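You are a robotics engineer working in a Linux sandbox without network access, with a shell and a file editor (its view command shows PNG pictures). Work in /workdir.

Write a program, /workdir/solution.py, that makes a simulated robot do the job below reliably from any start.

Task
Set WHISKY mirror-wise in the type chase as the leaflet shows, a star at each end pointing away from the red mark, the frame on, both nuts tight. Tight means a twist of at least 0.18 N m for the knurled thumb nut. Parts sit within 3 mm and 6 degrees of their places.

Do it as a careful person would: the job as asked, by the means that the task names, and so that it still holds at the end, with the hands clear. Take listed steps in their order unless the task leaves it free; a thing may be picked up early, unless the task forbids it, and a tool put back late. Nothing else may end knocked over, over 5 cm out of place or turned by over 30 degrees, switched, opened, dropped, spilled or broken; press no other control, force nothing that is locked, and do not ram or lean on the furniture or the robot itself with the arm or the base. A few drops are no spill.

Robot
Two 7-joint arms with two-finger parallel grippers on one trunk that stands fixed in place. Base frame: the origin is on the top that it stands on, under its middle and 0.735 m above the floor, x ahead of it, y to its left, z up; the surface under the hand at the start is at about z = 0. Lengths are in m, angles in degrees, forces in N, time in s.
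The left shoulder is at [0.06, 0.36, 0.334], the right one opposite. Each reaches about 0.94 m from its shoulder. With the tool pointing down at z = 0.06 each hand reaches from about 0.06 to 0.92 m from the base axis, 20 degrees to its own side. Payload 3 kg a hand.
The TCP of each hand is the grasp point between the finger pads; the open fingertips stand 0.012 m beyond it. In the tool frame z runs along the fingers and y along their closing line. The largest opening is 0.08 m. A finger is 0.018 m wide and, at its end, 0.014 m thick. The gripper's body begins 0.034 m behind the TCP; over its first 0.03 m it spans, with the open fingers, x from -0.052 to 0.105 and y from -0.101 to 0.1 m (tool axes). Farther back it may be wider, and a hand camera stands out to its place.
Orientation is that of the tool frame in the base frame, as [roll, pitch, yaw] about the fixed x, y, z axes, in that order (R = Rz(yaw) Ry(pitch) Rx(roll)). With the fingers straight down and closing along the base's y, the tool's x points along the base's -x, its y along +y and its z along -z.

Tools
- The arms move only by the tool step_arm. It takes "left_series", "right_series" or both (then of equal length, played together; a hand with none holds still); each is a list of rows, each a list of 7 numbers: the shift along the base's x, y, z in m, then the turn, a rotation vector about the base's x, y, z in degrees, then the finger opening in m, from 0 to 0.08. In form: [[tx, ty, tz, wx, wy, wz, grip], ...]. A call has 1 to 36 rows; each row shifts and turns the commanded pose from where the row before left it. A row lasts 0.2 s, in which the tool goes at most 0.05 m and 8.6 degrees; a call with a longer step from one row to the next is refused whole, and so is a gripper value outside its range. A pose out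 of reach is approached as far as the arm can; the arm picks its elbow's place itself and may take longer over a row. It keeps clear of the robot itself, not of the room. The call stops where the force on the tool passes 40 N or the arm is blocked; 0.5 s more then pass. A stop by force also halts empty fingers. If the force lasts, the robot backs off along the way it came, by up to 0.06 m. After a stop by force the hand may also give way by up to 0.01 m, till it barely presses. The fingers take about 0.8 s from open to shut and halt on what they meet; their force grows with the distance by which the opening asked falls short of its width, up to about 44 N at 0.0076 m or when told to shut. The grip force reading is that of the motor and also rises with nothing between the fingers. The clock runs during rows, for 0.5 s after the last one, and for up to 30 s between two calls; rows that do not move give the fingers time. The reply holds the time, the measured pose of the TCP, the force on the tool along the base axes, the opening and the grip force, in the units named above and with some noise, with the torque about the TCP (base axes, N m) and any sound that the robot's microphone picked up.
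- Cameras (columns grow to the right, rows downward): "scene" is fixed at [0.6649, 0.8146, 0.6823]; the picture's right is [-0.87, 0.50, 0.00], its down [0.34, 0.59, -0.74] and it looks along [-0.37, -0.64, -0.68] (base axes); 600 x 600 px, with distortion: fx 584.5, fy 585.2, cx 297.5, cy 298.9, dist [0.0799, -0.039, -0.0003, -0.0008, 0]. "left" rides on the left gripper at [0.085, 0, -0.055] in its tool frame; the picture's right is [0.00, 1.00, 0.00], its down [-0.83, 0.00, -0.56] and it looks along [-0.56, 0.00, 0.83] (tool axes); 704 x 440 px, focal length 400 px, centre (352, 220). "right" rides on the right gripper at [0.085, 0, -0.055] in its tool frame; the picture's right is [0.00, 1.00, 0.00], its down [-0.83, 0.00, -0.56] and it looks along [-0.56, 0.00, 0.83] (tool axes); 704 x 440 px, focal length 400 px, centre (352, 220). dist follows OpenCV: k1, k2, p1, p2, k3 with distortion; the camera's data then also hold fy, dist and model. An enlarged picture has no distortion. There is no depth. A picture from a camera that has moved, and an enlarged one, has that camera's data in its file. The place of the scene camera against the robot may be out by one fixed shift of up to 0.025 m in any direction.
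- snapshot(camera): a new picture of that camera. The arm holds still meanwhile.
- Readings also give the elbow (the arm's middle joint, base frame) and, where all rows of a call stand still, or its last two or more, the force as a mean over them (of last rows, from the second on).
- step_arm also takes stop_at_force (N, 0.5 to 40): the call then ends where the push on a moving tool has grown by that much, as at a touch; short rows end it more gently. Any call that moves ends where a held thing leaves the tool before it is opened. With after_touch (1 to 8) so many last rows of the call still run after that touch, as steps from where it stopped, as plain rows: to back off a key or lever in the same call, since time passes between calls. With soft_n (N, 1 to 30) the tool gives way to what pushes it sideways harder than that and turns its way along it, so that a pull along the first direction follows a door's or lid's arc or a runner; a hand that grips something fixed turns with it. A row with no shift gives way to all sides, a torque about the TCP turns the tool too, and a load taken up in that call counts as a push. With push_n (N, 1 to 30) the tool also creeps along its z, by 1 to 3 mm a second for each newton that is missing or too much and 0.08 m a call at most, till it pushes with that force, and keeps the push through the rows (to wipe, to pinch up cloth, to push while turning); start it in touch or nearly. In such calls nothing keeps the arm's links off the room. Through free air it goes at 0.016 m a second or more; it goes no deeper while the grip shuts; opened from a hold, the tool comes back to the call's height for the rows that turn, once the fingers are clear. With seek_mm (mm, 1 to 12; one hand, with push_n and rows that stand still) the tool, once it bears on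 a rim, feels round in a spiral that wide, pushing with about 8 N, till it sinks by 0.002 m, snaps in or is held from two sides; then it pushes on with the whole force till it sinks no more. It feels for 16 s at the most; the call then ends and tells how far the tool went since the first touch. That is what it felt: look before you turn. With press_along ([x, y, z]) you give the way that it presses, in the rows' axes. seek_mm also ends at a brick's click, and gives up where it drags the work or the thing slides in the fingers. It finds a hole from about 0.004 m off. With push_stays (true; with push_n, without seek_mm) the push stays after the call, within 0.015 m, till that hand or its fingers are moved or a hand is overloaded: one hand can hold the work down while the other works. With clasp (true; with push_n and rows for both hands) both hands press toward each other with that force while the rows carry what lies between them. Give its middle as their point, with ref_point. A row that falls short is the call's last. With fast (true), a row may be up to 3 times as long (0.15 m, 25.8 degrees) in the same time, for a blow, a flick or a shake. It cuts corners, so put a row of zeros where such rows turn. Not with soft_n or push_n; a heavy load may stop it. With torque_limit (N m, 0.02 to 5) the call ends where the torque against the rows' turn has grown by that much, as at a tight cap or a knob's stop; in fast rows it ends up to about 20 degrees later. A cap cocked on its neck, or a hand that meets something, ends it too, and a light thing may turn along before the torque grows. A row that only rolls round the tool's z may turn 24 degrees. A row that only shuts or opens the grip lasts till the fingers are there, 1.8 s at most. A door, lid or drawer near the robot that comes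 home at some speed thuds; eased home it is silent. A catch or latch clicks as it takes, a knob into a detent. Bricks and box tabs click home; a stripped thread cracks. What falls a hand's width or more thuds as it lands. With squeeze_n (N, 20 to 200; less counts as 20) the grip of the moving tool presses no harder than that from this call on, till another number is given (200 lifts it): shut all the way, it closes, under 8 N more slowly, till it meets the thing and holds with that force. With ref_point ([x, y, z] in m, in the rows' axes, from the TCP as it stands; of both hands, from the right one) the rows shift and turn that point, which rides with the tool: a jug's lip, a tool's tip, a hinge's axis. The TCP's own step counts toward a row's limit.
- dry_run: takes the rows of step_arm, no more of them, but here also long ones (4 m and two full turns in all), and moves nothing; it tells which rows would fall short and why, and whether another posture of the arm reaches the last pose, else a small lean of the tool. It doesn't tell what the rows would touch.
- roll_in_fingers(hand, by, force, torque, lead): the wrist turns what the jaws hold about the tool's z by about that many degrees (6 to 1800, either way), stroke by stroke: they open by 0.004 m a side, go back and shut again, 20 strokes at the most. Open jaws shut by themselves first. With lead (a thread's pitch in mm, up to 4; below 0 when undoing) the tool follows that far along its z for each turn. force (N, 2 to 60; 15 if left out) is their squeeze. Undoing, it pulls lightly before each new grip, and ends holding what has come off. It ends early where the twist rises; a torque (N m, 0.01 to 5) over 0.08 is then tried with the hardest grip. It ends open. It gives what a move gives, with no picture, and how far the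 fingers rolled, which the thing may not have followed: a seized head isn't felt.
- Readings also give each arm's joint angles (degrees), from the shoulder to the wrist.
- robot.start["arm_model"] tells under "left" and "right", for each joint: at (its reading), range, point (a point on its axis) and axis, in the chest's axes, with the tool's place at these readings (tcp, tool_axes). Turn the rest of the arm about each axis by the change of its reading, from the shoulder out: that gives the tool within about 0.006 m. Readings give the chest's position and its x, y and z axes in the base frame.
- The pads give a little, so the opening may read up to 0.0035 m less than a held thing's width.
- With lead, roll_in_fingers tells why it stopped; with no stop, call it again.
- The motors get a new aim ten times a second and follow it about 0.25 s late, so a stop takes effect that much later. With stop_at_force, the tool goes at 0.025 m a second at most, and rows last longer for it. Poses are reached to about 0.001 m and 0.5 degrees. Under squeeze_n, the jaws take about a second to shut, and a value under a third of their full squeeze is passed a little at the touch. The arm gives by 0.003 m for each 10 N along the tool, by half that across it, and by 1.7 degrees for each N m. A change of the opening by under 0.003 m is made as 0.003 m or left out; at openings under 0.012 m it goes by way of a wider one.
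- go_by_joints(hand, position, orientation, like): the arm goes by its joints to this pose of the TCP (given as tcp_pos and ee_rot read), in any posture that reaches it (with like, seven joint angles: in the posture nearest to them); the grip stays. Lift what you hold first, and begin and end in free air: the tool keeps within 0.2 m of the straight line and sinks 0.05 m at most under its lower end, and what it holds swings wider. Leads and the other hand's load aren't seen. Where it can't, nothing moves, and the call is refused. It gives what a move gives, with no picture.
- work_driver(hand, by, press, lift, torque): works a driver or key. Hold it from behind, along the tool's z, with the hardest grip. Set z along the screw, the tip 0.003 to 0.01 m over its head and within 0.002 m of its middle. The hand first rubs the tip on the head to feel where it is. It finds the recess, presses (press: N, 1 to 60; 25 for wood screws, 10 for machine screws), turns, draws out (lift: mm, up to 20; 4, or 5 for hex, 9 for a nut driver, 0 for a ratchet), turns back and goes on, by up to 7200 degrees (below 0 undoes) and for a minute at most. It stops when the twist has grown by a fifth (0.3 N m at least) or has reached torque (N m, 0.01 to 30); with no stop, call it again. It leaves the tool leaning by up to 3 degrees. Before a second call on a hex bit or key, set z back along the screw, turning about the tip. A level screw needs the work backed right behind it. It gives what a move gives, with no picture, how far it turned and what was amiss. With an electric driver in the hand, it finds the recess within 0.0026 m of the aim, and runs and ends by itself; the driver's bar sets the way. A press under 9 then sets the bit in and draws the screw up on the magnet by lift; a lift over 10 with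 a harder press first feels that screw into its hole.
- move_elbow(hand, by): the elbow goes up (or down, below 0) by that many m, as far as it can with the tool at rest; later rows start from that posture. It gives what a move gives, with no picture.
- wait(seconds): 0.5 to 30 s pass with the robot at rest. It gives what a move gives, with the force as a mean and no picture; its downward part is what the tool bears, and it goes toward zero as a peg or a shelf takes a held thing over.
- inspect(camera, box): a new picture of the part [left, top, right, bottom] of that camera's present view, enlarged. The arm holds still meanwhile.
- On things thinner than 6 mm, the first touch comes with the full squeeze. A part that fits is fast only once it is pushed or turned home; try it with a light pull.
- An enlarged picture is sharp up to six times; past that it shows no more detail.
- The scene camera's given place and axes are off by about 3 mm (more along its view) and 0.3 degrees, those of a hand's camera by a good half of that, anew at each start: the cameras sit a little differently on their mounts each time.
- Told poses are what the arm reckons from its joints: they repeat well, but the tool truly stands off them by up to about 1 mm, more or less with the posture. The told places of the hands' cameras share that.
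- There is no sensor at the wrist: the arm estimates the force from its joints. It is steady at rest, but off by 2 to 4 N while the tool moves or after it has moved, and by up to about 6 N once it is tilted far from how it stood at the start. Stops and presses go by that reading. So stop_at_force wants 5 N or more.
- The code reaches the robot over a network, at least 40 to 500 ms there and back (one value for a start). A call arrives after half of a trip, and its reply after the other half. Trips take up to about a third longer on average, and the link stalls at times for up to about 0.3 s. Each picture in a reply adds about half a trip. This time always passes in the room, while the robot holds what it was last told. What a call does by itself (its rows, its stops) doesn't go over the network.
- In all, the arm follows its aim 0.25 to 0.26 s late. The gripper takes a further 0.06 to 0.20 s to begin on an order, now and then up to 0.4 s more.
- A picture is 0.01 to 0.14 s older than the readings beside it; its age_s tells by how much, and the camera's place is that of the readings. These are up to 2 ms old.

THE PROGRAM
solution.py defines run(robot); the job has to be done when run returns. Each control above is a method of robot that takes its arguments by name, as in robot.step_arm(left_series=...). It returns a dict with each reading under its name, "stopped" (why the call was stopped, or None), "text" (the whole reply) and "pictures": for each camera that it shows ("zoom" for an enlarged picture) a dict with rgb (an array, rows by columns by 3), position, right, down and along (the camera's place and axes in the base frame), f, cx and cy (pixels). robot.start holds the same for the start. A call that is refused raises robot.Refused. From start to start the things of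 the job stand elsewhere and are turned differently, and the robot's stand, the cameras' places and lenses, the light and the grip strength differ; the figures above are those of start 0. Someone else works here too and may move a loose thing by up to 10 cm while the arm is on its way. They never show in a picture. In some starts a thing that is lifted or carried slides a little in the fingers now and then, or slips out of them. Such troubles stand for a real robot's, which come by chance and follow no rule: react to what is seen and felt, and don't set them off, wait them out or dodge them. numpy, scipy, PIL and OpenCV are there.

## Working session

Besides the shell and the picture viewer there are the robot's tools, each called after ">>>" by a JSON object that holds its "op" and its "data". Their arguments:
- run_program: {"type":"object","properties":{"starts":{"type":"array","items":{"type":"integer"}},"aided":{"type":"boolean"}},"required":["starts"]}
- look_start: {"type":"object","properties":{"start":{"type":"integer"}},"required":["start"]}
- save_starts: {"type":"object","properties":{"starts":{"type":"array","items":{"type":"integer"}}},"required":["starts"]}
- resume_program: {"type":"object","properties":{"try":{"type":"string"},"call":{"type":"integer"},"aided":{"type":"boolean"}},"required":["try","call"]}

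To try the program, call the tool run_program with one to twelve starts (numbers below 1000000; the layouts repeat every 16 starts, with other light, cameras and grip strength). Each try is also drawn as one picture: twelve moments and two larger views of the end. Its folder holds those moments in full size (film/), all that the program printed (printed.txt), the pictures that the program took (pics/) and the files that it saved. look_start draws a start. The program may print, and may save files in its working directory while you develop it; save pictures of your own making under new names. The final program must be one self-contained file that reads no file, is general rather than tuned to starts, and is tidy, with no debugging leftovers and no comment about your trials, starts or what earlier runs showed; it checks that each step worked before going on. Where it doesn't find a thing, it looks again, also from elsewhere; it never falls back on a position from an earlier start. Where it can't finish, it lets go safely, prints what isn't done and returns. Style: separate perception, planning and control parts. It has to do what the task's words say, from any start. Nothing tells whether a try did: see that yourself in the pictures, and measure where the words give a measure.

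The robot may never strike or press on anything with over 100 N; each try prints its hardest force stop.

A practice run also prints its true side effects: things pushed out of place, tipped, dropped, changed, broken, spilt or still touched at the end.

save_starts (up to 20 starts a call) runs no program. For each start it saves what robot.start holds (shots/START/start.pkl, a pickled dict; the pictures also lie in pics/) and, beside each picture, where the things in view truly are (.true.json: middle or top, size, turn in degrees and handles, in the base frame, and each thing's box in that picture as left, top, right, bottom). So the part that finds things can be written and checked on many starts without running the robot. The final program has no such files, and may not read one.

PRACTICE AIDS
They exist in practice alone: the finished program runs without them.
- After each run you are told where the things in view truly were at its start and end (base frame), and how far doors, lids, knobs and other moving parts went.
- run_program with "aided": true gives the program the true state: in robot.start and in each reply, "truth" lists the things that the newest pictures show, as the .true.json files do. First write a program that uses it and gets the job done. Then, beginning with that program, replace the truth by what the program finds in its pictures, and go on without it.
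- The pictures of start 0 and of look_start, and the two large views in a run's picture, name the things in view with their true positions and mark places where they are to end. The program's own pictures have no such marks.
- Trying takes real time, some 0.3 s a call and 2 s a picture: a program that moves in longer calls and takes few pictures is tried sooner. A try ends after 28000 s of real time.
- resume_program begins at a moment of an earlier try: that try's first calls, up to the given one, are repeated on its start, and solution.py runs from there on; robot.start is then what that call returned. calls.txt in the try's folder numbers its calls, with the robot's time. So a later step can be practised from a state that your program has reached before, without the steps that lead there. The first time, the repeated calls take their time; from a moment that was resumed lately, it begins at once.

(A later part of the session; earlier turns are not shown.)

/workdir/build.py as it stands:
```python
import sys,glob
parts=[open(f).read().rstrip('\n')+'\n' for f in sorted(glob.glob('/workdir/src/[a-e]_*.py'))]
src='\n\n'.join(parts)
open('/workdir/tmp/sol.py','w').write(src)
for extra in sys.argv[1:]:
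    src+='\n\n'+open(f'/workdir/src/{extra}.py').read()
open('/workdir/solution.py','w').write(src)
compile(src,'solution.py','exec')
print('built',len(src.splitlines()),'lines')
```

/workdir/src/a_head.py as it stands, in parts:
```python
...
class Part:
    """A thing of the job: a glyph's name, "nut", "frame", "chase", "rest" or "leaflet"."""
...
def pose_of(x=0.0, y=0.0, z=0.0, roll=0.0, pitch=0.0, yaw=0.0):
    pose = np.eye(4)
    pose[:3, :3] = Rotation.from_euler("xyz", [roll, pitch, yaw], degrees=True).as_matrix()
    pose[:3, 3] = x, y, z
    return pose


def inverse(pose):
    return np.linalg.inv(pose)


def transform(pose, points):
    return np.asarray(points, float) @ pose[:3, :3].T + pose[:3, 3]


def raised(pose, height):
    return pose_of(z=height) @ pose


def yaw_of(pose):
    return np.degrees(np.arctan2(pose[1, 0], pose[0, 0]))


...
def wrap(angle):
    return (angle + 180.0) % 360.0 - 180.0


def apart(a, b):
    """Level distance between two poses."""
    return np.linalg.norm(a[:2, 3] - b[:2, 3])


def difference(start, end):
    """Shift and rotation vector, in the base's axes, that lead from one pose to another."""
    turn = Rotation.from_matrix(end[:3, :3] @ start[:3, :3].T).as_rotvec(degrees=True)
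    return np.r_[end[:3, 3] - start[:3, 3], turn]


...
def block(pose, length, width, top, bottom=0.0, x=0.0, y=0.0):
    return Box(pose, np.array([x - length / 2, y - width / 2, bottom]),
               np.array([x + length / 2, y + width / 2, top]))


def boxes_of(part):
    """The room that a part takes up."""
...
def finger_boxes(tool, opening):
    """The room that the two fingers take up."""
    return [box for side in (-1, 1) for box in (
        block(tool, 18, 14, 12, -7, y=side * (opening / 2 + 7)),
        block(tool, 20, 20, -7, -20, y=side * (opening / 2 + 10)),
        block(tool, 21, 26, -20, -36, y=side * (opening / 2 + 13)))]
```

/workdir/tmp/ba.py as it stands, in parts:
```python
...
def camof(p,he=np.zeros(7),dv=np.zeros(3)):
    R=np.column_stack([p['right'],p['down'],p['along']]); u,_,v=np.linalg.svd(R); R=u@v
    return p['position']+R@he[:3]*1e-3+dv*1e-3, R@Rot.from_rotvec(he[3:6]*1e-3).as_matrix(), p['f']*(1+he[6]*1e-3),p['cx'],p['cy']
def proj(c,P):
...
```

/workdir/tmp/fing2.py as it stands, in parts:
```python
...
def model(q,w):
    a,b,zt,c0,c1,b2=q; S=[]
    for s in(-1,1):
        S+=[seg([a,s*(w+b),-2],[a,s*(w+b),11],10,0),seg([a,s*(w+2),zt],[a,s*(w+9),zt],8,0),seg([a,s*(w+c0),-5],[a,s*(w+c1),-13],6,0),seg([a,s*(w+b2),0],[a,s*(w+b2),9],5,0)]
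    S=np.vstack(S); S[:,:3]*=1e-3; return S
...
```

```bash
cd /workdir && cat > src/b_perception.py <<'E'
# ======================================================================================
# Perception
# ======================================================================================

UP = (0.0, 0.0, 1.0)
BRIGHT, DARK, EITHER = 1, -1, 0

# The outcome of an edge fit. For each of the six freedoms, support is the share of the
# telling edges that was found in the pictures.
Fit = namedtuple("Fit", "pose support matches")


class View:
    """A picture with its camera. The mount corrects the camera's told pose."""

    def __init__(self, picture, mount, hidden_by=()):
        axes = np.column_stack([picture["right"], picture["down"], picture["along"]])
        self.told = np.eye(4)
        self.told[:3, :3] = Rotation.from_matrix(axes).as_matrix()
        self.told[:3, 3] = 1000 * np.asarray(picture["position"])
        self.mount = mount
        self.focal = picture["f"]
        self.centre = np.array([picture["cx"], picture["cy"]]) - 0.5
        self.image = cv2.GaussianBlur(np.asarray(picture["rgb"], np.float32), (0, 0), 0.7)
        self.hidden_by = list(hidden_by)

    @property
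    def pose(self):
        return self.told @ self.mount

    def project(self, points):
        """Pixels and depths of points in the base frame."""
        local = transform(inverse(self.pose), points)
        depth = np.maximum(local[..., 2], 1e-3)
        return local[..., :2] / depth[..., None] * self.focal + self.centre, depth

    def shows(self, points, boxes=(), border=2):
        """Which points lie in the picture with no box before them."""
        pixels, _ = self.project(points)
        size = np.array(self.image.shape[1::-1])
        free = np.all((pixels >= border) & (pixels <= size - 1 - border), axis=-1)
        for box in [*self.hidden_by, *boxes]:
            to_box = inverse(box.pose)
            eye = transform(to_box, self.pose[:3, 3])
            ray = transform(to_box, points) - eye
            ray[np.abs(ray) < 1e-9] = 1e-9
            a, b = (box.low + 0.3 - eye) / ray, (box.high - 0.3 - eye) / ray
            enter, leave = np.minimum(a, b).max(axis=-1), np.maximum(a, b).min(axis=-1)
            free &= ~((enter < leave) & (enter < 1) & (leave > 0))
        return free

    def sample(self, pixels):
        return cv2.remap(self.image, pixels.astype(np.float32), None, cv2.INTER_LINEAR,
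                         borderMode=cv2.BORDER_REPLICATE)

    def rectify(self, grid, boxes=()):
        """The colours at a grid of points, and where they are valid."""
        pixels, depth = self.project(grid)
        cell = np.linalg.norm(grid[0, 1] - grid[0, 0]) * self.focal / np.median(depth)
        image = cv2.GaussianBlur(self.image, (0, 0), cell / 3) if 2 < cell < 60 else self.image
        colours = cv2.remap(image, pixels.astype(np.float32), None, cv2.INTER_LINEAR,
                            borderMode=cv2.BORDER_REPLICATE)
        return colours, self.shows(grid, boxes)


def grid_on(plane, half_x, half_y, step):
    """Points on a pose's x-y plane; x grows with the column and y with the row."""
    nx, ny = int(half_x / step), int(half_y / step)
    x, y = np.meshgrid(np.arange(-nx, nx + 1) * step, np.arange(-ny, ny + 1) * step)
    return transform(plane, np.stack([x, y, np.zeros_like(x)], axis=-1))


# ---- Wire models. A row holds a point, its edge's direction, the side from which the edge
# ---- can be seen, and whether the face to its left is the brighter or the darker one.

def edge(start, end, facing=UP, shade=EITHER, spacing=3.0, trim=0.5):
    start, end = np.array(start, float), np.array(end, float)
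    length = np.linalg.norm(end - start)
    count = max(1, round(length / spacing))
    along = trim + (np.arange(count) + 0.5) / count * (length - 2 * trim)
    way = (end - start) / length
    return np.array([[*(start + s * way), *way, *facing, shade] for s in along])


def rectangle(length, width, z, shade=EITHER, spacing=4.0):
    corners = [(sx * length / 2, sy * width / 2, z)
               for sx, sy in ((-1, -1), (1, -1), (1, 1), (-1, 1))]
    return np.vstack([edge(corners[i - 1], corners[i], UP, shade, spacing / (2 - i % 2))
                      for i in range(4)])


def circle(x, radius, z, shade=EITHER, count=16):
    turn = np.arange(count) * 2 * np.pi / count
    return np.array([[x + radius * c, radius * s, z, -s, c, 0, *UP, shade]
                     for c, s in zip(np.cos(turn), np.sin(turn))])


def glyph_edges(kind):
    """The bright relief against the black top: its base on the near side, its top beyond."""
    outline, rows = GLYPHS[kind], []
    for a, b in zip(outline, outline[1:] + outline[:1]):
        if np.hypot(b[0] - a[0], b[1] - a[1]) > 1.5:
            out = np.array([b[1] - a[1], a[0] - b[0], 0.0])
            rows += [edge((*a, BODY_TOP), (*b, BODY_TOP), out, BRIGHT, 1.5, 0.3),
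                     edge((*a, GLYPH_TOP), (*b, GLYPH_TOP), -out, BRIGHT, 1.5, 0.3)]
    return np.vstack(rows)


def type_edges(kind):
    half, rows = TYPE_WIDTH[kind] / 2, []
    for side, end in product((-1, 1), (-1, 1)):
        x, facing = side * half, (side, 0, 0)
        rows += [edge((x, end * BODY_DEPTH / 2, FOOT_TOP + 2),
                      (x, end * BODY_DEPTH / 2, BODY_TOP - 1), facing),
                 edge((x, end * FOOT_DEPTH / 2, 1), (x, end * FOOT_DEPTH / 2, FOOT_TOP - 1), facing),
                 edge((x, 0, 0.2), (x, end * (FOOT_DEPTH / 2 - 1), 0.2), facing, spacing=1.5)]
    top = rectangle(2 * half, BODY_DEPTH, BODY_TOP, DARK, 2.5)
    return np.vstack([glyph_edges(kind), top, *rows])


def chase_edges():
    top = CHASE[2]
    mark = [(-6.5, -27, top), (6.5, -27, top), (0, -17, top)]
    return np.vstack([rectangle(*CHASE[:2], top), rectangle(*POCKET, top),
                      circle(STUD_X, 2, STUD_TOP, count=8), circle(-STUD_X, 2, STUD_TOP, count=8),
                      *(edge(mark[i - 1], mark[i], spacing=1.5, trim=1) for i in range(3))])


def frame_edges():
    top = FRAME[2]
    return np.vstack([rectangle(*FRAME[:2], top), rectangle(*WINDOW, top),
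                      circle(STUD_X, FRAME_HOLE, top), circle(-STUD_X, FRAME_HOLE, top)])


def nut_edges():
    return np.vstack([circle(0, NUT_RADIUS - 0.8, NUT_HEIGHT, count=48),
                      circle(0, 3.2, NUT_HEIGHT - 0.7, DARK, 24)])


def leaflet_edges():
    half, lean = LEAFLET_WIDTH / 2, pose_of(roll=-LEAFLET_LEAN)
    corners = transform(lean, [(-half, 0, 200), (-half, 0, 3), (half, 0, 3), (half, 0, 200)])
    return np.vstack([edge(a, b, spacing=8) for a, b in zip(corners, corners[1:])])


@lru_cache(maxsize=None)
def edges_of(kind):
    makers = {"chase": chase_edges, "frame": frame_edges, "nut": nut_edges,
              "leaflet": leaflet_edges}
    return makers[kind]() if kind in makers else type_edges(kind)


# ---- Fitting a wire model to the edges in pictures

def edge_profiles(view, part, spread, boxes, steps):
    """Edge strength across each visible point of the model, and how the pose moves it."""
    rows = edges_of(part.kind)
    turn = part.pose[:3, :3]
    points, way = transform(part.pose, rows[:, :3]), rows[:, 3:6] @ turn.T
    faces_eye = np.sum((rows[:, 6:9] @ turn.T) * (view.pose[:3, 3] - points), axis=1) > 0
    own = [] if part.kind in ("nut", "leaflet") else boxes_of(part)
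    seen = faces_eye & view.shows(points, [*own, *boxes], border=4)
    if not seen.any():
        return None
    rows, points, way = rows[seen], points[seen], way[seen]
    pixels, depth = view.project(points)
    tangent = view.project(points + 0.1 * way)[0] - pixels
    tangent /= np.linalg.norm(tangent, axis=1, keepdims=True) + 1e-9
    normal = np.column_stack([tangent[:, 1], -tangent[:, 0]])
    per_mm = view.focal / depth
    slopes = np.column_stack([
        np.sum((view.project(transform(part.pose @ pose_of(*nudge), rows[:, :3]))[0] - pixels)
               * normal, axis=1) / per_mm / 0.01 for nudge in 0.01 * np.eye(6)])
    reach = np.max(np.linalg.norm(slopes * spread, axis=1)) + 1.0
    offsets = np.linspace(-reach, reach, steps)
    across = pixels[:, None] + (offsets * per_mm[:, None])[..., None] * normal[:, None]
    change = sum(view.sample(across + k * tangent[:, None] + 0.7 * normal[:, None])
                 - view.sample(across + k * tangent[:, None] - 0.7 * normal[:, None])
                 for k in (-2, -1, 0, 1, 2)) / 7
    strength = np.linalg.norm(change, axis=2) / np.sqrt(3)
    strength[change.sum(axis=2) * rows[:, 9:] < 0] = 0
    left, mid, right = strength[:, :-2], strength[:, 1:-1], strength[:, 2:]
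    weight = np.where((mid > left) & (mid >= right), mid ** 2 / (mid ** 2 + 3.0 ** 2), 0)
    bend = np.minimum(left - 2 * mid + right, -1e-6)
    place = offsets[1:-1] + np.clip((left - right) / (2 * bend), -1, 1) * (offsets[1] - offsets[0])
    best = np.argsort(-weight, axis=1)[:, :12]
    return dict(local=rows[:, :3], pixels=pixels, normal=normal, per_mm=per_mm, slopes=slopes,
                place=np.take_along_axis(place, best, 1), weight=np.take_along_axis(weight, best, 1))


def agreement(found, moves, blur):
    """For each move of the pose and each point: how well an edge lies at the moved point."""
    miss = (moves @ found["slopes"].T)[..., None] - found["place"]
    return found["weight"] * np.exp(-0.5 * (miss / blur) ** 2)


def best_move(found, spread, blur):
    """Search the whole spread for the move that lays most points on edges."""
    random = np.random.default_rng(0)
    reach = np.abs(found["place"]).max()
    offsets = np.linspace(-reach, reach, 161)
    width = max(blur, reach / 5)
    moves = np.vstack([np.zeros(6), random.uniform(-1, 1, (1500, 6)) * spread])
    scale = np.sqrt(np.mean(found["slopes"] ** 2, axis=0)) + 1e-9
    rows = np.arange(len(found["slopes"]))
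    for _ in range(5):
        miss = offsets[:, None, None] - found["place"]
        table = (found["weight"] * np.exp(-0.5 * (miss / width) ** 2)).max(axis=2)
        index = np.rint((moves @ found["slopes"].T + reach) / (offsets[1] - offsets[0]))
        score = table[np.clip(index, 0, 160).astype(int), rows].sum(axis=1)
        leaders = moves[np.argsort(-score)[:40]]
        scatter = random.normal(size=(1000, 6)) * np.minimum(width / scale, spread)
        scatter *= random.random((1000, 6)) < 0.5
        moves = np.vstack([leaders, np.clip(np.repeat(leaders, 25, 0) + scatter, -spread, spread)])
        width = max(blur, width * 0.6)
    return moves[0]


def fit_edges(views, part, spread, boxes=(), blur=0.25):
    """Move a part, by up to spread along and about its own axes, onto its edges in the views."""
    spread = np.asarray(spread, float)
    pose, support, matches = part.pose, np.zeros(6), []
    for coarse in (True, False):
        each = [(view, edge_profiles(view, Part(part.kind, pose), spread * coarse, boxes,
                                     160 if coarse else 40)) for view in views]
        each = [(view, one) for view, one in each if one]
        if not each:
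            return Fit(pose, np.zeros(6), [])
        found = {key: np.concatenate([one[key] for _, one in each]) for key in each[0][1]}
        slopes, rows = found["slopes"], np.arange(len(found["slopes"]))
        move = best_move(found, spread, blur) if coarse else np.zeros(6)
        stiffness = np.diag((blur / np.maximum(spread, 1e-6)) ** 2)
        for width in blur * np.array([2, 1.5, 1, 1, 1]):
            fits = agreement(found, move, width)
            weight, place = fits.max(axis=1), found["place"][rows, fits.argmax(axis=1)]
            move = np.linalg.solve(slopes.T * weight @ slopes + stiffness, slopes.T @ (weight * place))
        pose = pose @ pose_of(*move)
        support = weight @ slopes ** 2 / (np.sum(slopes ** 2, axis=0) + 1.0)
        targets = found["pixels"] + (place * found["per_mm"])[:, None] * found["normal"]
        ends = np.cumsum([len(one["local"]) for _, one in each])[:-1]
        pieces = [np.split(column, ends) for column in (
            found["local"], targets, found["normal"] / found["per_mm"][:, None], weight)]
        matches = list(zip([view for view, _ in each], *pieces))
    return Fit(pose, support, matches)


def calibrate(fits, mount):
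    """The camera's mount and the part's pose that explain fits made from several sides."""
    values, pose = np.zeros(9), fits[0].pose

    def misses(values):
        rows = [0.1 * values[3:]]
        for view, local, targets, normal, weight in (m for fit in fits for m in fit.matches):
            view.mount = mount @ pose_of(*values[3:])
            placed = transform(pose @ pose_of(*values[:2], yaw=values[2]), local)
            rows.append(np.sqrt(weight) * np.sum((view.project(placed)[0] - targets) * normal, 1))
        return np.concatenate(rows)

    for _ in range(3):
        now = misses(values)
        slopes = np.column_stack([(misses(values + 0.01 * e) - now) / 0.01 for e in np.eye(9)])
        values -= np.linalg.lstsq(slopes, now, rcond=None)[0]
    scatter = np.sqrt(np.mean(misses(values) ** 2))
    return mount @ pose_of(*values[3:]), pose @ pose_of(*values[:2], yaw=values[2]), scatter


# ---- Finding things in pictures from above

def peaks_of(image, radius, least, most=60):
    """Rows and columns of an image's local maxima, highest first."""
    top = cv2.dilate(image, np.ones((2 * radius + 1,) * 2, np.uint8))
    rows, columns = np.nonzero((image == top) & (image > least))
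    order = np.argsort(-image[rows, columns])[:most]
    return list(zip(rows[order], columns[order]))


def filled(outline, yaw, half, step):
    """A turned outline, drawn smoothly on a square grid."""
    size, fine = 2 * half + 1, 8
    points = transform(pose_of(yaw=yaw), [(x, y, 0) for x, y in outline])[:, :2]
    canvas = np.zeros((size * fine, size * fine), np.uint8)
    cv2.fillPoly(canvas, [np.rint(((points / step + half + 0.5) * fine - 0.5) * 16).astype(np.int32)],
                 255, shift=4)
    return cv2.resize(canvas, (size, size), interpolation=cv2.INTER_AREA).astype(np.float32) / 255


def oblong(length, width, x=0.0, y=0.0):
    return [(x + sx * length / 2, y + sy * width / 2)
            for sx, sy in ((-1, -1), (1, -1), (1, 1), (-1, 1))]


@lru_cache(maxsize=None)
def glyph_bank():
    """Each glyph on its black top at every turn, on a 1 mm grid, ready for correlation."""
    labels, patterns, masks = [], [], []
    for kind, outline in GLYPHS.items():
        for yaw in range(0, 180 if kind in SAME_UPSIDE_DOWN else 360, 6):
            mask = filled(oblong(TYPE_WIDTH[kind] - 1.5, BODY_DEPTH - 1), yaw, 17, 1.0).ravel()
            pattern = cv2.GaussianBlur(filled(outline, yaw, 17, 1.0), (0, 0), 0.7).ravel()
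            pattern = pattern - pattern @ mask / mask.sum()
            labels.append((kind, yaw))
            patterns.append(pattern * mask / np.sqrt(pattern ** 2 @ mask))
            masks.append(mask)
    return labels, np.array(patterns), np.array(masks)


def read_glyph(view, x, y, base=0.0, reach=5):
    """The type that best explains the picture round a place; it stands at the height base."""
    grid = grid_on(pose_of(x, y, base + GLYPH_TOP - 0.7), 17 + reach, 17 + reach, 1.0)
    colours, valid = view.rectify(grid)
    grey = np.sqrt(colours[..., :2].mean(axis=2))
    patches = np.lib.stride_tricks.sliding_window_view(grey - grey.mean(), (35, 35)).reshape(-1, 35 * 35)
    labels, patterns, masks = glyph_bank()
    spread = patches ** 2 @ masks.T - (patches @ masks.T) ** 2 / masks.sum(axis=1)
    scores = patches @ patterns.T / np.sqrt(spread + 0.05 * masks.sum(axis=1))
    place, best = np.unravel_index(scores.argmax(), scores.shape)
    row, column = divmod(place, 2 * reach + 1)
    whole = valid[row + 9:row + 26, column + 9:column + 26].all()
    kind, yaw = labels[best]
    return Part(kind, pose_of(x + column - reach, y + row - reach, base, yaw=yaw),
                float(scores[place, best]) * whole)


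def ground_of(view, z, step):
    """A grid at the height z that covers the near part of what a view shows."""
    size = np.array(view.image.shape[1::-1])
    rays = (np.array([(0, 0), (1, 0), (0, 1), (1, 1)]) * size - view.centre) / view.focal
    rays = np.column_stack([rays, np.ones(4)]) @ view.pose[:3, :3].T
    eye = view.pose[:3, 3]
    drop = eye[2] - z
    reach = rays[:, :2] * drop / np.maximum(-rays[:, 2:], np.linalg.norm(rays[:, :2], axis=1)[:, None] / 1.6)
    low, high = reach.min(axis=0), reach.max(axis=0)
    return grid_on(pose_of(*(eye[:2] + (low + high) / 2), z), *((high - low) / 2 + 2 * step), step)


def disc(radius, inner=-1.0):
    span = np.arange(-int(radius), int(radius) + 1)
    distance = np.hypot(*np.meshgrid(span, span))
    shape = ((distance <= radius) & (distance > inner)).astype(np.float32)
    return shape / shape.sum()


def mean_over(image, kernel):
    return cv2.filter2D(image, -1, kernel, borderType=cv2.BORDER_REPLICATE)


def find_types(view, base=0.0):
    """The upright types in a view."""
    grid = ground_of(view, base + GLYPH_TOP - 0.7, 1.0)
    colours, valid = view.rectify(grid)
    level = np.log(colours[..., :2].mean(axis=2) + 8)
    detail = np.abs(level - cv2.GaussianBlur(level, (0, 0), 2.0))
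    busy = mean_over(np.minimum(detail, 0.3), disc(8)) * valid
    found = [read_glyph(view, *grid[spot][:2], base) for spot in peaks_of(busy, 5, 0.05)]
    return distinct([part for part in found if part.score > 0.68])


def tints(colours):
    """How much bluer and how much redder than the wooden top each colour is."""
    red, green, blue = np.moveaxis(np.log(colours + 4), -1, 0)
    return blue - red, red - green


def find_nuts(view, base=0.0):
    """The nuts in a view: even grey discs with a dark bore and an edge all round."""
    grid = ground_of(view, base + NUT_HEIGHT, 1.0)
    colours, valid = view.rectify(grid)
    level = np.log(colours.mean(axis=2) + 8)
    ring = disc(10.5, 5.0)
    face = mean_over(level, ring)
    rough = np.sqrt(np.maximum(mean_over(level ** 2, ring) - face ** 2, 0))
    bore = face - mean_over(level, disc(2.0))
    grey = mean_over(tints(colours)[1], ring) < 0.45
    score = bore / (rough + 0.08) * grey * (mean_over(valid.astype(np.float32), disc(12)) > 0.97)
    found = []
    for spot in peaks_of(score.astype(np.float32), 8, 2.0, 8):
        guess = Part("nut", pose_of(*grid[spot][:2], base))
        fit = fit_edges([view], guess, (1.5, 1.5, 0, 0, 0, 0), blur=0.6)
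        found.append(Part("nut", fit.pose, float(fit.support[:2].min())))
    return distinct([part for part in found if part.score > 0.4])


def distinct(parts, gap=12.0):
    """Of the parts found at one place, the best."""
    kept = []
    for part in sorted(parts, key=lambda part: -part.score):
        if all(apart(part.pose, other.pose) > gap for other in kept):
            kept.append(part)
    return kept


def top_view(views, z, step):
    """The views joined on a level grid; each cell comes from the steepest view of it."""
    corners = np.vstack([ground_of(view, z, 50)[::1, ::1].reshape(-1, 3) for view in views])
    low, high = corners.min(axis=0), corners.max(axis=0)
    grid = grid_on(pose_of(*(low + high) / 2), *((high - low) / 2)[:2], step)
    joined, nearest = np.zeros(grid.shape, np.float32), np.full(grid.shape[:2], np.inf)
    for view in views:
        colours, valid = view.rectify(grid)
        slant = np.linalg.norm(grid[..., :2] - view.pose[:2, 3], axis=-1) / view.pose[2, 3]
        better = valid & (slant < nearest)
        joined[better], nearest[better] = colours[better], slant[better]
    return grid, joined, np.isfinite(nearest)


def find_shape(grid, likeness, valid, inside, outside, turns):
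    """Where outlines lie best: likeness is to be high in the one set and low in the other."""
    step = np.linalg.norm(grid[0, 1] - grid[0, 0])
    half = int(np.linalg.norm(np.vstack(inside + outside), axis=1).max() / step) + 1
    signed = ((likeness - 0.5) * valid).astype(np.float32)
    best, pose = -np.inf, None
    for yaw in turns:
        high, low = (sum(filled(outline, yaw, half, step) for outline in outlines)
                     for outlines in (inside, outside))
        score = cv2.filter2D(signed, -1, high / high.sum() - low / low.sum(),
                             borderType=cv2.BORDER_CONSTANT)
        spot = np.unravel_index(score.argmax(), score.shape)
        if score[spot] > best:
            best, pose = float(score[spot]), pose_of(*grid[spot][:2], yaw=yaw)
    return pose, best


def material_maps(views, z, step=3.0):
    """A level grid, where it is seen, and how grey, how red and how light each cell is."""
    grid, colours, valid = top_view(views, z, step)
    cool, red = tints(colours)
    light = np.log(colours.mean(axis=2) + 4)
    warm = valid & (cool <= np.median(cool[valid]))
    return (grid, valid, np.clip((cool - np.median(cool[warm]) - 0.2) / 0.3, 0, 1),
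            np.clip((red - np.median(red[warm]) - 0.25) / 0.25, 0, 1), light - np.median(light[warm]))


def find_chase(views):
    """The chase: a grey bar with a tab on one side and the red mark on the other."""
    grid, valid, grey, red, _ = material_maps(views, CHASE[2])
    length, width = CHASE[:2]
    inside = [oblong(length - 6, 6, y=side * (width / 2 - 4)) for side in (-1, 1)]
    outside = [oblong(length, 8, y=side * (width / 2 + 8)) for side in (-1, 1)]
    outside += 3 * [oblong(8, width, x=side * (length / 2 + 8)) for side in (-1, 1)]
    inside += 3 * [oblong(8, width - 6, x=side * (length / 2 - 6)) for side in (-1, 1)]
    pose, score = find_shape(grid, grey, valid, inside, outside, range(0, 180, 3))
    fit = fit_edges(views, Part("chase", pose), (6, 6, 0, 0, 0, 2.5), blur=0.6)
    poses = [fit.pose, fit.pose @ pose_of(yaw=180)]
    marks = [redness(views, transform(pose, [(0, -24.5, CHASE[2])])) for pose in poses]
    if score < 0.45 or abs(marks[0] - marks[1]) < 0.3:
        return None
    return Part("chase", poses[int(np.argmax(marks))], score)


def redness(views, points):
    """The mean redness at some points, over the views that show them."""
    seen = [tints(view.sample(view.project(points)[0][None]))[1][0][view.shows(points)]
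            for view in views]
    seen = np.concatenate(seen)
    return float(seen.mean()) if len(seen) else 0.0


def find_frame(views, base=REST[2]):
    """The frame: an orange bar with a long window."""
    grid, valid, _, red, _ = material_maps(views, base + FRAME[2])
    length, width = FRAME[:2]
    inside = [oblong(length - 4, 7, y=side * 16.5) for side in (-1, 1)]
    inside += [oblong(36, width - 4, x=side * 111) for side in (-1, 1)]
    outside = [oblong(length, 8, y=side * (width / 2 + 9)) for side in (-1, 1)]
    outside += 3 * [oblong(8, width, x=side * (length / 2 + 9)) for side in (-1, 1)]
    pose, score = find_shape(grid, red, valid, inside, outside, range(0, 180, 3))
    if score < 0.5:
        return None
    fit = fit_edges(views, Part("frame", raised(pose, base)), (6, 6, 0, 0, 0, 2.5), blur=0.6)
    return Part("frame", fit.pose, score)


def find_leaflet(views):
    """The leaflet, by the line along which its white sheet stands on the wood."""
    grid, valid, grey, _, light = material_maps(views, 0.0, 4.0)
    paper = grey * np.clip((light + 0.6) / 0.3, 0, 1)
    inside = [oblong(LEAFLET_WIDTH - 10, 10, y=9)]
    outside = [oblong(LEAFLET_WIDTH, 12, y=-10)]
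    outside += 3 * [oblong(24, 10, x=side * (LEAFLET_WIDTH / 2 + 22), y=9) for side in (-1, 1)]
    pose, score = find_shape(grid, paper, valid, inside, outside, range(0, 360, 3))
    if score < 0.5:
        return None
    return Part("leaflet", fit_edges(views, Part("leaflet", pose), (12, 8, 0, 0, 0, 2.5), blur=1.0).pose, score)
E
cat > tmp/t1.py <<'E'
import sys,pickle,time; sys.path.insert(0,'/workdir/tmp')
from sol import *
def tool_of(d): return pose_of(*(1000*np.array(d['tcp'])),*d['rot'])
def vw(d): return View(d['pic'],np.eye(4),finger_boxes(tool_of(d),1000*d.get('width',0.08)))
def tname(t):
    n=t['name']
    if 'star' in n and 'type' in n: return 'star'
    if 'letter' in n: return n.split()[2].upper()
    for k in('rest','chase','frame','nut','leaflet'):
        if k in n: return k
def tpose(t):
    k=tname(t); p=pose_of(t['centre'][0]*1e3,t['centre'][1]*1e3,t['foot_top_z'][0]*1e3,yaw=t['yaw'])
    if k=='chase': p=p@pose_of(y=-11)
    if k=='leaflet': p=p@pose_of(y=-96.5)
    return p
def cmp(p,truth):
    c=[t for t in truth if tname(t)==p.kind]
    if not c: return f'{p.kind} none'
    t=min(c,key=lambda t:apart(tpose(t),p.pose)); d=inverse(tpose(t))@p.pose
    a=yaw_of(d)
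    if p.kind in SAME_UPSIDE_DOWN: a=wrap(2*a)/2
    if p.kind=='nut': a=0
    return f'{p.kind}[{p.score:.2f}]({d[0,3]:.1f},{d[1,3]:.1f},{a:.1f})'
if __name__=='__main__':
  for r in('008_start1','008_start6'):
    D={d['name']:d for d in pickle.load(open(f'/workdir/runs/{r}/saved.pkl','rb'))}
    V=[vw(D[n]) for n in('s0','s1','s2')]; T=D['s0']['truth']
    for v in V:
        t=time.time(); P=find_types(v); t1=time.time(); N=find_nuts(v); print(round(t1-t,2),round(time.time()-t1,2),' '.join(cmp(p,T) for p in P+N))
    for f in(find_chase,find_frame,find_leaflet):
        t=time.time(); p=f(V); print(round(time.time()-t,2),p and cmp(p,T))
E
python3 build.py && python3 tmp/t1.py
```

```text
built 651 lines
1.11 0.99 S[0.95](-2.6,2.3,0.0) H[0.94](1.8,-1.6,2.0) Y[0.94](2.1,1.3,3.0) star[0.92](2.3,1.0,3.0) W[0.88](1.4,-3.2,-1.0) I[0.83](-127.5,-126.8,45.0) I[0.76](-36.3,-110.8,57.0) nut[0.62](0.9,1.8,0.0) nut[0.59](0.7,-1.9,0.0)
0.95 0.92 S[0.95](-1.7,1.0,0.0) Y[0.94](0.6,0.7,-3.0) W[0.94](1.1,-1.6,-1.0) H[0.93](0.3,-1.2,2.0) star[0.92](-0.1,3.1,0.0) star[0.92](0.8,1.3,3.0) K[0.92](3.5,2.0,0.0) I[0.84](-1.8,-3.6,-3.0) I[0.76](-24.9,-105.1,57.0) star[0.75](-51.0,46.5,144.0) nut[0.62](1.0,0.9,0.0) nut[0.56](0.4,-2.0,0.0) nut[0.44](-50.8,-60.2,0.0)
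0.85 0.87 star[0.95](-1.1,2.1,0.0) W[0.93](1.0,-1.0,-1.0) S[0.93](-1.3,0.4,0.0) star[0.92](0.1,1.5,-3.0) K[0.92](2.1,1.1,0.0) I[0.92](-0.2,-2.4,-3.0) Y[0.92](-0.8,-0.1,-3.0) H[0.91](-0.1,-0.7,2.0) I[0.88](-258.6,-267.5,21.0) I[0.77](-225.2,-127.4,-27.0) nut[0.63](0.6,0.1,0.0) nut[0.59](-0.4,-1.2,0.0) nut[0.48](-125.9,182.1,0.0) nut[0.47](-48.7,-69.6,0.0)
1.19 chase[0.87](3.4,1.1,-0.0)
1.15 frame[0.77](3.0,0.1,-0.3)
1.22 leaflet none
1.0 0.97 star[0.91](-1.4,1.3,-1.0) H[0.91](1.6,1.0,-1.0) Y[0.90](1.7,0.9,-3.0) S[0.90](1.7,-0.8,-2.0) W[0.90](-0.1,1.9,-3.0) I[0.88](121.7,121.2,13.0) I[0.85](-2.0,-1.2,1.0) I[0.83](-40.4,61.8,-83.0) star[0.72](-12.5,-135.6,-145.0) nut[0.56](1.2,-0.2,0.0) nut[0.54](106.1,-10.3,0.0) nut[0.49](0.6,0.3,0.0) nut[0.44](314.1,-84.3,0.0) nut[0.41](305.8,-96.7,0.0)
0.91 1.06 S[0.93](1.2,-1.0,-2.0) star[0.91](-0.8,1.3,-1.0) I[0.90](-1.6,-1.9,1.0) star[0.90](1.7,1.8,3.0) Y[0.89](0.9,1.1,-3.0) W[0.89](0.3,1.5,3.0) H[0.88](1.5,0.4,-1.0) K[0.87](2.1,-0.6,-1.0) I[0.81](68.9,225.6,-59.0) star[0.77](-180.5,-20.9,39.0) nut[0.57](92.5,-372.8,0.0) nut[0.55](0.5,0.6,0.0) nut[0.55](0.0,1.3,0.0) nut[0.45](102.6,-4.9,0.0) nut[0.43](289.1,-267.5,0.0)
0.95 0.9 S[0.93](1.7,-0.2,-2.0) star[0.91](-1.6,0.7,-1.0) star[0.90](0.6,1.6,3.0) I[0.90](-1.4,-1.2,1.0) H[0.89](1.1,1.3,-1.0) Y[0.88](1.2,1.2,3.0) K[0.88](1.8,0.3,5.0) I[0.87](187.7,-136.9,-65.0) W[0.82](-1.4,0.3,-3.0) I[0.81](6.2,-65.3,55.0) I[0.79](193.8,-84.1,31.0) I[0.79](117.9,-104.0,-65.0) nut[0.61](92.1,-362.7,0.0) nut[0.59](-0.6,1.6,0.0) nut[0.55](99.0,5.1,0.0) nut[0.48](308.4,-56.2,0.0)
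1.22 chase[0.88](1.1,-2.0,-0.1)
1.08 frame[0.79](-0.0,-1.7,0.1)
1.22 leaflet[0.97](-1.8,-1.5,-0.2)
```

```bash
cd /workdir && cat > src/c_planning.py <<'E'
# ======================================================================================
# Planning
# ======================================================================================

CAMERA_IN_TOOL = np.array([85.0, 0.0, -55.0])
CAMERA_DOWN = 34.0       # the pitch at which a hand's camera looks straight down
HOVER = 100.0            # height of the TCP for close looks and for travel
FRAME_GRIP_X = 16.0      # the frame is held off its middle, so that one end of its window is in view

# A way to take a part: the hand, its pose, its opening before it shuts, the width it then
# holds, and whether the part can go into the chase as it is held.
Grasp = namedtuple("Grasp", "side tool opening width direct")


def tool_pose(position, heading, pitch=0.0):
    """The tool pointing down; heading is the way its camera looks, and pitch lifts the camera."""
    return pose_of(*position, yaw=heading) @ pose_of(pitch=180 + pitch)


def heading_of(tool):
    return np.degrees(np.arctan2(-tool[0, 1], tool[1, 1]))


def pitch_of(tool):
    return np.degrees(np.arctan2(tool[2, 0], -tool[2, 2])) * -1


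def camera_over(x, y, z, heading, pitch=CAMERA_DOWN):
    """The tool's pose that puts its camera at a place."""
    return tool_pose((x, y, z), heading, pitch) @ pose_of(*-CAMERA_IN_TOOL)


def at_height(tool, z):
    return raised(tool, z - tool[2, 3])


class Kinematics:
    """One arm's joints, from the robot's own model. It plans with the elbow upright."""

    def __init__(self, model, chest, tool):
        self.home, self.limits = np.array(model["at"], float), np.array(model["range"], float)
        self.points = transform(chest, 1000 * np.array(model["point"]))
        self.axes = np.array(model["axis"]) @ chest[:3, :3].T
        self.axes /= np.linalg.norm(self.axes, axis=1, keepdims=True)
        self.tool, self.shoulder = tool, self.points[1]
        self.roll_sense = -np.sign(self.axes[6] @ tool[:3, 2])
        self.limits[3, 0] = max(self.limits[3, 0], 32.0)    # short of the stretched arm

    def forward(self, joints):
        """The tool's pose, and a point and the direction of each joint's axis."""
        turns = Rotation.from_rotvec(self.axes * (joints - self.home)[:, None], degrees=True).as_matrix()
        motion, points, axes = np.eye(4), [], []
        for point, axis, turn in zip(self.points, self.axes, turns):
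            points.append(motion[:3, :3] @ point + motion[:3, 3])
            axes.append(motion[:3, :3] @ axis)
            link = np.eye(4)
            link[:3, :3], link[:3, 3] = turn, point - turn @ point
            motion = motion @ link
        return motion @ self.tool, np.array(points), np.array(axes)

    def polar(self, tool):
        """Bearing and distance of a pose from the shoulder, seen from above."""
        x, y = tool[:2, 3] - self.shoulder[:2]
        return np.degrees(np.arctan2(y, x)), np.hypot(x, y)

    def posture(self, goal):
        """Joint angles for a pose, or None."""
        swing = wrap(self.polar(goal)[0] - self.polar(self.tool)[0])
        joints = self.home.copy()
        joints[0] += np.sign(self.axes[0, 2]) * swing
        joints[6] += self.roll_sense * wrap(heading_of(goal) - heading_of(self.tool) - swing)
        for _ in range(25):
            tool, points, axes = self.forward(joints)
            miss = np.r_[difference(tool, goal), -joints[2]]
            if np.abs(miss).max() < 0.2:
                middle = self.limits[6].mean()
                joints[6] = middle + wrap(joints[6] - middle)
                return joints
            slopes = np.vstack([np.radians(np.cross(axes, tool[:3, 3] - points).T), axes.T, np.eye(7)[2]])
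            change = np.linalg.solve(slopes.T @ slopes + 1e-3 * np.eye(7), slopes.T @ miss)
            joints += change * min(1.0, 25 / np.abs(change).max())
        return None

    def room(self, goal):
        """How far the joints stay from their limits at a pose; below 0 it is out of reach."""
        joints = self.posture(goal)
        if joints is None:
            return -1.0
        room = np.minimum(joints - self.limits[:, 0], self.limits[:, 1] - joints)
        room[3] *= 5     # the elbow may fold nearly all the way
        room[6] -= 8     # the wrist must not come near its stop
        return float(room.min())


def surface_points(box, spacing):
    spans = [np.linspace(low, high, int(np.ceil((high - low) / spacing)) + 1)
             for low, high in zip(box.low, box.high)]
    points = np.stack(np.meshgrid(*spans), axis=-1).reshape(-1, 3)
    return transform(box.pose, points[np.any((points == box.low) | (points == box.high), axis=1)])


@lru_cache(maxsize=None)
def hand_points(opening):
    """Points on the fingers, the gripper, its camera and the wrist, in the tool's axes."""
    tool = np.eye(4)
    body = [block(tool, 44, 202, -34, -103), block(tool, 30, 34, -45, -82, x=-37),
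            block(tool, 90, 32, -49, -85, x=67), block(tool, 130, 130, -108, -250)]
    return np.vstack([surface_points(box, 5) for box in finger_boxes(tool, opening)]
                     + [surface_points(box, 15) for box in body])


def gap_between(points, boxes):
    """The least distance from some points to some boxes."""
    middle = points.mean(axis=0)
    radius, gap = np.linalg.norm(points - middle, axis=1).max(), 100.0

    def distances(box, points):
        local = transform(inverse(box.pose), points)
        return np.linalg.norm(np.maximum(np.maximum(box.low - local, local - box.high), 0), axis=-1)

    for box in boxes:
        if distances(box, middle) < radius + gap:
            gap = min(gap, distances(box, points).min())
    return gap


class Scene:
    """What is known of the things on the top."""

    def __init__(self, shoulders):
        self.chase = self.leaflet = self.rest = None
        self.loose = []      # parts that are yet to be fitted
        self.fitted = []     # parts in the chase, with their poses in its axes
        self.robot = [block(pose_of(yaw=yaw), 100, 100, 400) for yaw in (0, 30, 60)]
        for (x, y, _), yaw in product(shoulders, (0, 30, 60)):
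            self.robot += [block(pose_of(x, y, yaw=yaw), 125, 125, 400)]

    def in_chase(self):
        return [Part(part.kind, self.chase.pose @ part.pose) for part in self.fitted]

    def boxes(self, but=()):
        parts = [self.chase, self.leaflet, self.rest, *self.loose, *self.in_chase()]
        return [box for part in parts if part and part not in but for box in boxes_of(part)]

    def clearance(self, tool, opening, but=(), held=None):
        """How near the hand, with what it holds, comes to the top and to the things on it."""
        points = transform(tool, hand_points(round(opening)))
        if held:
            load = boxes_of(Part(held.kind, tool @ held.pose))
            points = np.vstack([points, *(surface_points(box, 8) for box in load)])
        return min(points[:, 2].min() + 5, gap_between(points, self.boxes(but) + self.robot))


def slot_of(index):
    """The pose of a type in the chase's axes, with the line packed against the right end."""
    taken = sum(TYPE_WIDTH[kind] for kind in LINE[:index])
    x = POCKET[0] / 2 - taken - TYPE_WIDTH[LINE[index]] / 2
    return pose_of(x, 0, POCKET_FLOOR)


def swing_between(arm, start, goal, roll):
    """Poses on an arc round the shoulder, with the wrist turning the way that its stop allows."""
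    (bearing, radius), (end_bearing, end_radius) = arm.polar(start), arm.polar(goal)
    swing = wrap(end_bearing - bearing)
    expected = swing + arm.roll_sense * (arm.posture(goal)[6] - roll)
    turn = expected + wrap(heading_of(goal) - heading_of(start) - expected)
    first = np.array([bearing, radius, start[2, 3], heading_of(start), pitch_of(start)])
    change = np.array([swing, end_radius - radius, goal[2, 3] - start[2, 3], turn,
                       pitch_of(goal) - pitch_of(start)])
    poses = []
    for share in np.linspace(0, 1, 13)[1:-1]:
        bearing, radius, z, heading, pitch = first + share * change
        x, y = arm.shoulder[:2] + radius * np.array([np.cos(np.radians(bearing)), np.sin(np.radians(bearing))])
        poses.append(tool_pose((x, y, z), heading, pitch))
    return [start, *poses, goal]


def plan_route(arm, scene, start, roll, goal, opening, held=None):
    """The legs of a free way from one pose to another, each a list of poses; or None."""
    if arm.posture(goal) is None:
        return None
    allowed = min(12.0, *(scene.clearance(end, opening, held=held) - 1 for end in (start, goal)))
    for height in (HOVER - 5, 160, 240, 330):
        ends = [at_height(end, max(end[2, 3], height)) for end in (start, goal)]
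        if arm.posture(ends[1]) is None:
            continue
        arc = swing_between(arm, *ends, roll)
        if all(arm.room(pose) > -0.5 for pose in arc[2:-1:2]) and all(
                scene.clearance(pose, opening, held=held) >= allowed for pose in arc):
            return [[start, arc[0]], arc, [arc[-1], goal]]
    return None


def grips_for(part):
    """Tool poses in a part's axes, with the width between the fingers and their cost."""
    if part.kind == "frame":
        return [(pose_of(yaw=yaw) @ tool_pose((-FRAME_GRIP_X, 0, 14), 0), FRAME[1], 0.0) for yaw in (0, 180)]
    pitches = (0, 15, -15, 30, -30)
    if part.kind == "nut":
        return [(tool_pose((0, 0, 16 + abs(pitch) / 15), heading, pitch), 2 * NUT_RADIUS, abs(pitch))
                for heading in range(0, 360, 30) for pitch in pitches]
    return [(tool_pose((0, 0, 32), heading, pitch),
             TYPE_WIDTH[part.kind] if heading % 180 else BODY_DEPTH, abs(pitch) + 5 * bool(heading % 180))
            for heading in (0, 180, 90, 270) for pitch in pitches]


def plan_grasps(arms, scene, part):
    """The ways to take a part, best first. Only the left hand sets parts in the chase."""
    ranked = []
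    for (grip, width, cost), side in product(sorted(grips_for(part), key=lambda g: g[2]), arms):
        direct = side == "left" and cost == 0
        if sum(grasp.direct for _, grasp in ranked) and cost > 0:
            break
        tool, opening = part.pose @ grip, width + 18
        room = min(arms[side].room(tool), arms[side].room(at_height(tool, HOVER)))
        if room < 4:
            continue
        gap = min(scene.clearance(at_height(tool, z), opening, but=(part, scene.rest))
                  for z in np.linspace(tool[2, 3], HOVER, 3))
        if gap > 1.5:
            worth = min(room, 40) / 2 + 3 * min(gap, 12) - cost + 100 * direct
            ranked.append((worth, Grasp(side, tool, opening, width, direct)))
    return [grasp for _, grasp in sorted(ranked, key=lambda pair: -pair[0])]


def plan_handover(arms, scene, side, held):
    """A free place where one hand can set a part down and the left one take it squarely."""
    others = [part.pose for part in scene.loose]
    bearing, radius = arms["left"].polar(scene.chase.pose)
    spots = [pose_of(*arms["left"].shoulder[:2], yaw=bearing + turn) @ pose_of(x=distance)
             for turn in range(-70, 71, 7) for distance in (340, 370, 400, 430)]
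    spots = [spot for spot in spots if (inverse(scene.chase.pose) @ spot)[1, 3] < 0
             or abs((inverse(scene.chase.pose) @ spot)[0, 3]) > 200]
    known = np.array([pose[:2, 3] for pose in others + [scene.chase.pose]])
    for spot in sorted(spots, key=lambda spot: apart(spot, pose_of(*known.mean(axis=0))) + arms[side].polar(spot)[1]):
        if gap_between(spot[None, :3, 3], scene.boxes() + scene.robot) < 50:
            continue
        for turn in (0, 180, 45, 225, -45, 135, 90, 270):
            place = pose_of(*spot[:2, 3], yaw=arms[side].polar(spot)[0] + turn)
            tool = place @ inverse(held.pose)
            if min(arms[side].room(tool), arms[side].room(at_height(tool, HOVER))) < 25 \
                    or scene.clearance(tool, 50) < 7:
                continue
            grasps = plan_grasps({"left": arms["left"]}, scene, Part(held.kind, place))
            if grasps and grasps[0].direct:
                return place
    return None
E
cat > tmp/t2.py <<'E'
import sys,pickle,time,json; sys.path.insert(0,'/workdir/tmp')
from t1 import *
def setup(s):
    st=pickle.load(open(f'/workdir/shots/{s}/start.pkl','rb'))
    chest=pose_of(*(1000*np.array(st['chest position'])))
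    arms={h:Kinematics(st['arm_model'][h],chest,pose_of(*(1000*np.array(st[h+'_tcp_pos'])),*st[h+'_ee_rot'])) for h in('left','right')}
    T={}
    for ss in (s%16,s%16+16):
      for c in('scene','left','right'):
        for t in json.load(open(f'/workdir/shots/{ss}/pics/000_{c}.true.json'))['things']:
            if tname(t): T[(tname(t),tuple(t['centre']))]=t
    sc=Scene([a.shoulder for a in arms.values()])
    for t in T.values():
        p=Part(tname(t),tpose(t))
        if p.kind in('chase','leaflet','rest'): setattr(sc,p.kind,p)
        else: sc.loose.append(p)
    return st,arms,sc
if __name__=='__main__':
  p=tool_pose((1,2,3),40,20); print(heading_of(p),pitch_of(p), camera_over(0,0,450,-45)[:3,3], camera_over(0,0,450,-45)[:3,:3]@[-.56,0,.83])
  for s in range(16):
    st,arms,sc=setup(s); t=time.time(); out=[]
    for p in list(sc.loose):
        G=plan_grasps(arms,sc,p)
        if not G: out.append(f'{p.kind}:NONE'); continue
        g=G[0]
        if g.direct: out.append(p.kind); continue
        sc.loose.remove(p); pl=plan_handover(arms,sc,g.side,Part(p.kind,inverse(g.tool)@p.pose)); sc.loose.append(p)
        out.append(f'{p.kind}:{g.side[0]}{pitch_of(g.tool):.0f}/{g.width:.0f}'+(f'->({pl[0,3]:.0f},{pl[1,3]:.0f})' if pl is not None else '->NONE'))
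    print(s,len(sc.loose),round(time.time()-t,1),' '.join(out))
E
python3 build.py && python3 tmp/t2.py
```

```text
built 900 lines
40.0 -19.999999999999996 [ 28.08103743 -28.08103743 356.87153671] [ 9.25820213e-05 -9.25820213e-05 -1.00124921e+00]
0 11 2.0 star:r15/20->(208,-12) K S:r0/20->(208,-12) I H:r0/20->(208,-12) W:r0/20->(208,-12) star frame nut nut:r0/26->(208,-12) Y:r0/20->(208,-12)
1 12 1.2 star:r0/20->(247,-27) Y:r0/20->(277,24) K S I H:r0/20->(277,24) W star frame nut nut frame
2 11 1.7 star:r0/23->(204,-45) Y:r0/20->(239,2) K S:r0/20->(239,2) I:r0/20->(239,2) H:r-30/24->(265,52) W:r0/20->(239,2) star frame nut nut
3 11 0.8 star:r0/20->(253,-24) Y:r0/20->(253,-24) K S I H W star frame nut nut
4 11 2.0 star:r0/20->(195,-17) Y:r30/20->(195,-17) K S:r0/20->(195,-17) I:r0/20->(195,-17) H:r0/24->(195,-17) W star frame nut nut:r0/26->(195,-17)
5 14 2.4 star:r0/20->(231,32) Y K:l-15/22->(397,404) S:r0/17->(231,32) I H:r15/20->(210,-43) W:r0/20->(231,32) star:r0/20->(231,32) frame nut nut W:r0/20->(231,32) star:r0/20->(231,32) nut
6 12 1.8 star:r0/20->(234,-33) Y:r0/20->(234,-33) K S:r0/20->(234,-33) I H:r0/20->(234,-33) W:r0/20->(234,-33) star frame nut nut H:r0/20->(234,-33)
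7 11 1.3 star:r0/20->(241,3) Y:r30/20->(241,3) K S:r0/20->(266,53) I H:r0/20->(266,53) W star frame nut nut
8 11 1.6 star:r0/23->(191,-18) Y:r0/20->(191,-18) K S:r0/20->(191,-18) I H:l0/24->(171,38) W:r0/20->(191,-18) star:NONE frame nut nut
9 11 1.9 K S:r0/17->(198,-47) I:r0/20->(198,-47) H W:r0/20->(198,-47) star:l-30/20->(460,351) frame nut nut star:r0/23->(198,-47) Y:r-15/20->(198,-47)
10 11 1.8 star:r0/20->(251,8) Y:r0/20->(218,-40) K S:r0/20->(218,-40) I:r0/20->(218,-40) H W:r0/20->(218,-40) star:l-15/20->(396,410) frame nut nut
11 14 2.1 star:r0/20->(213,-10) Y:r15/20->(213,-10) K S:r0/20->(213,-10) I H:r0/20->(213,-10) W:r0/29->(213,-10) star:l-15/20->(425,420) frame nut nut K S:r0/20->(213,-10) frame
12 13 2.7 star:r0/23->(211,-11) Y:r0/20->(211,-11) K S:r0/20->(240,37) I:r0/20->(211,-11) H W:r0/29->(211,-11) star frame nut nut:r0/26->(211,-11) S:r0/20->(240,37) W:r0/29->(211,-11)
13 11 2.0 star:r0/20->(141,-32) Y:r0/20->(208,54) K S:r0/20->(141,-32) I:r0/20->(141,-32) H:r0/20->(141,-32) W:l-15/20->(380,475) star frame nut nut
14 11 1.6 star:r0/20->(230,-2) Y:r0/20->(230,-2) K S:r0/20->(230,-2) I:r0/20->(230,-2) H:r0/20->(230,-2) star frame nut nut W:r0/20->(230,-2)
15 11 1.8 star:r0/20->(230,31) Y:r0/20->(230,31) K S:r0/20->(230,31) I:r0/20->(230,31) H:r0/20->(230,31) W:r0/20->(230,31) star frame nut nut
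```

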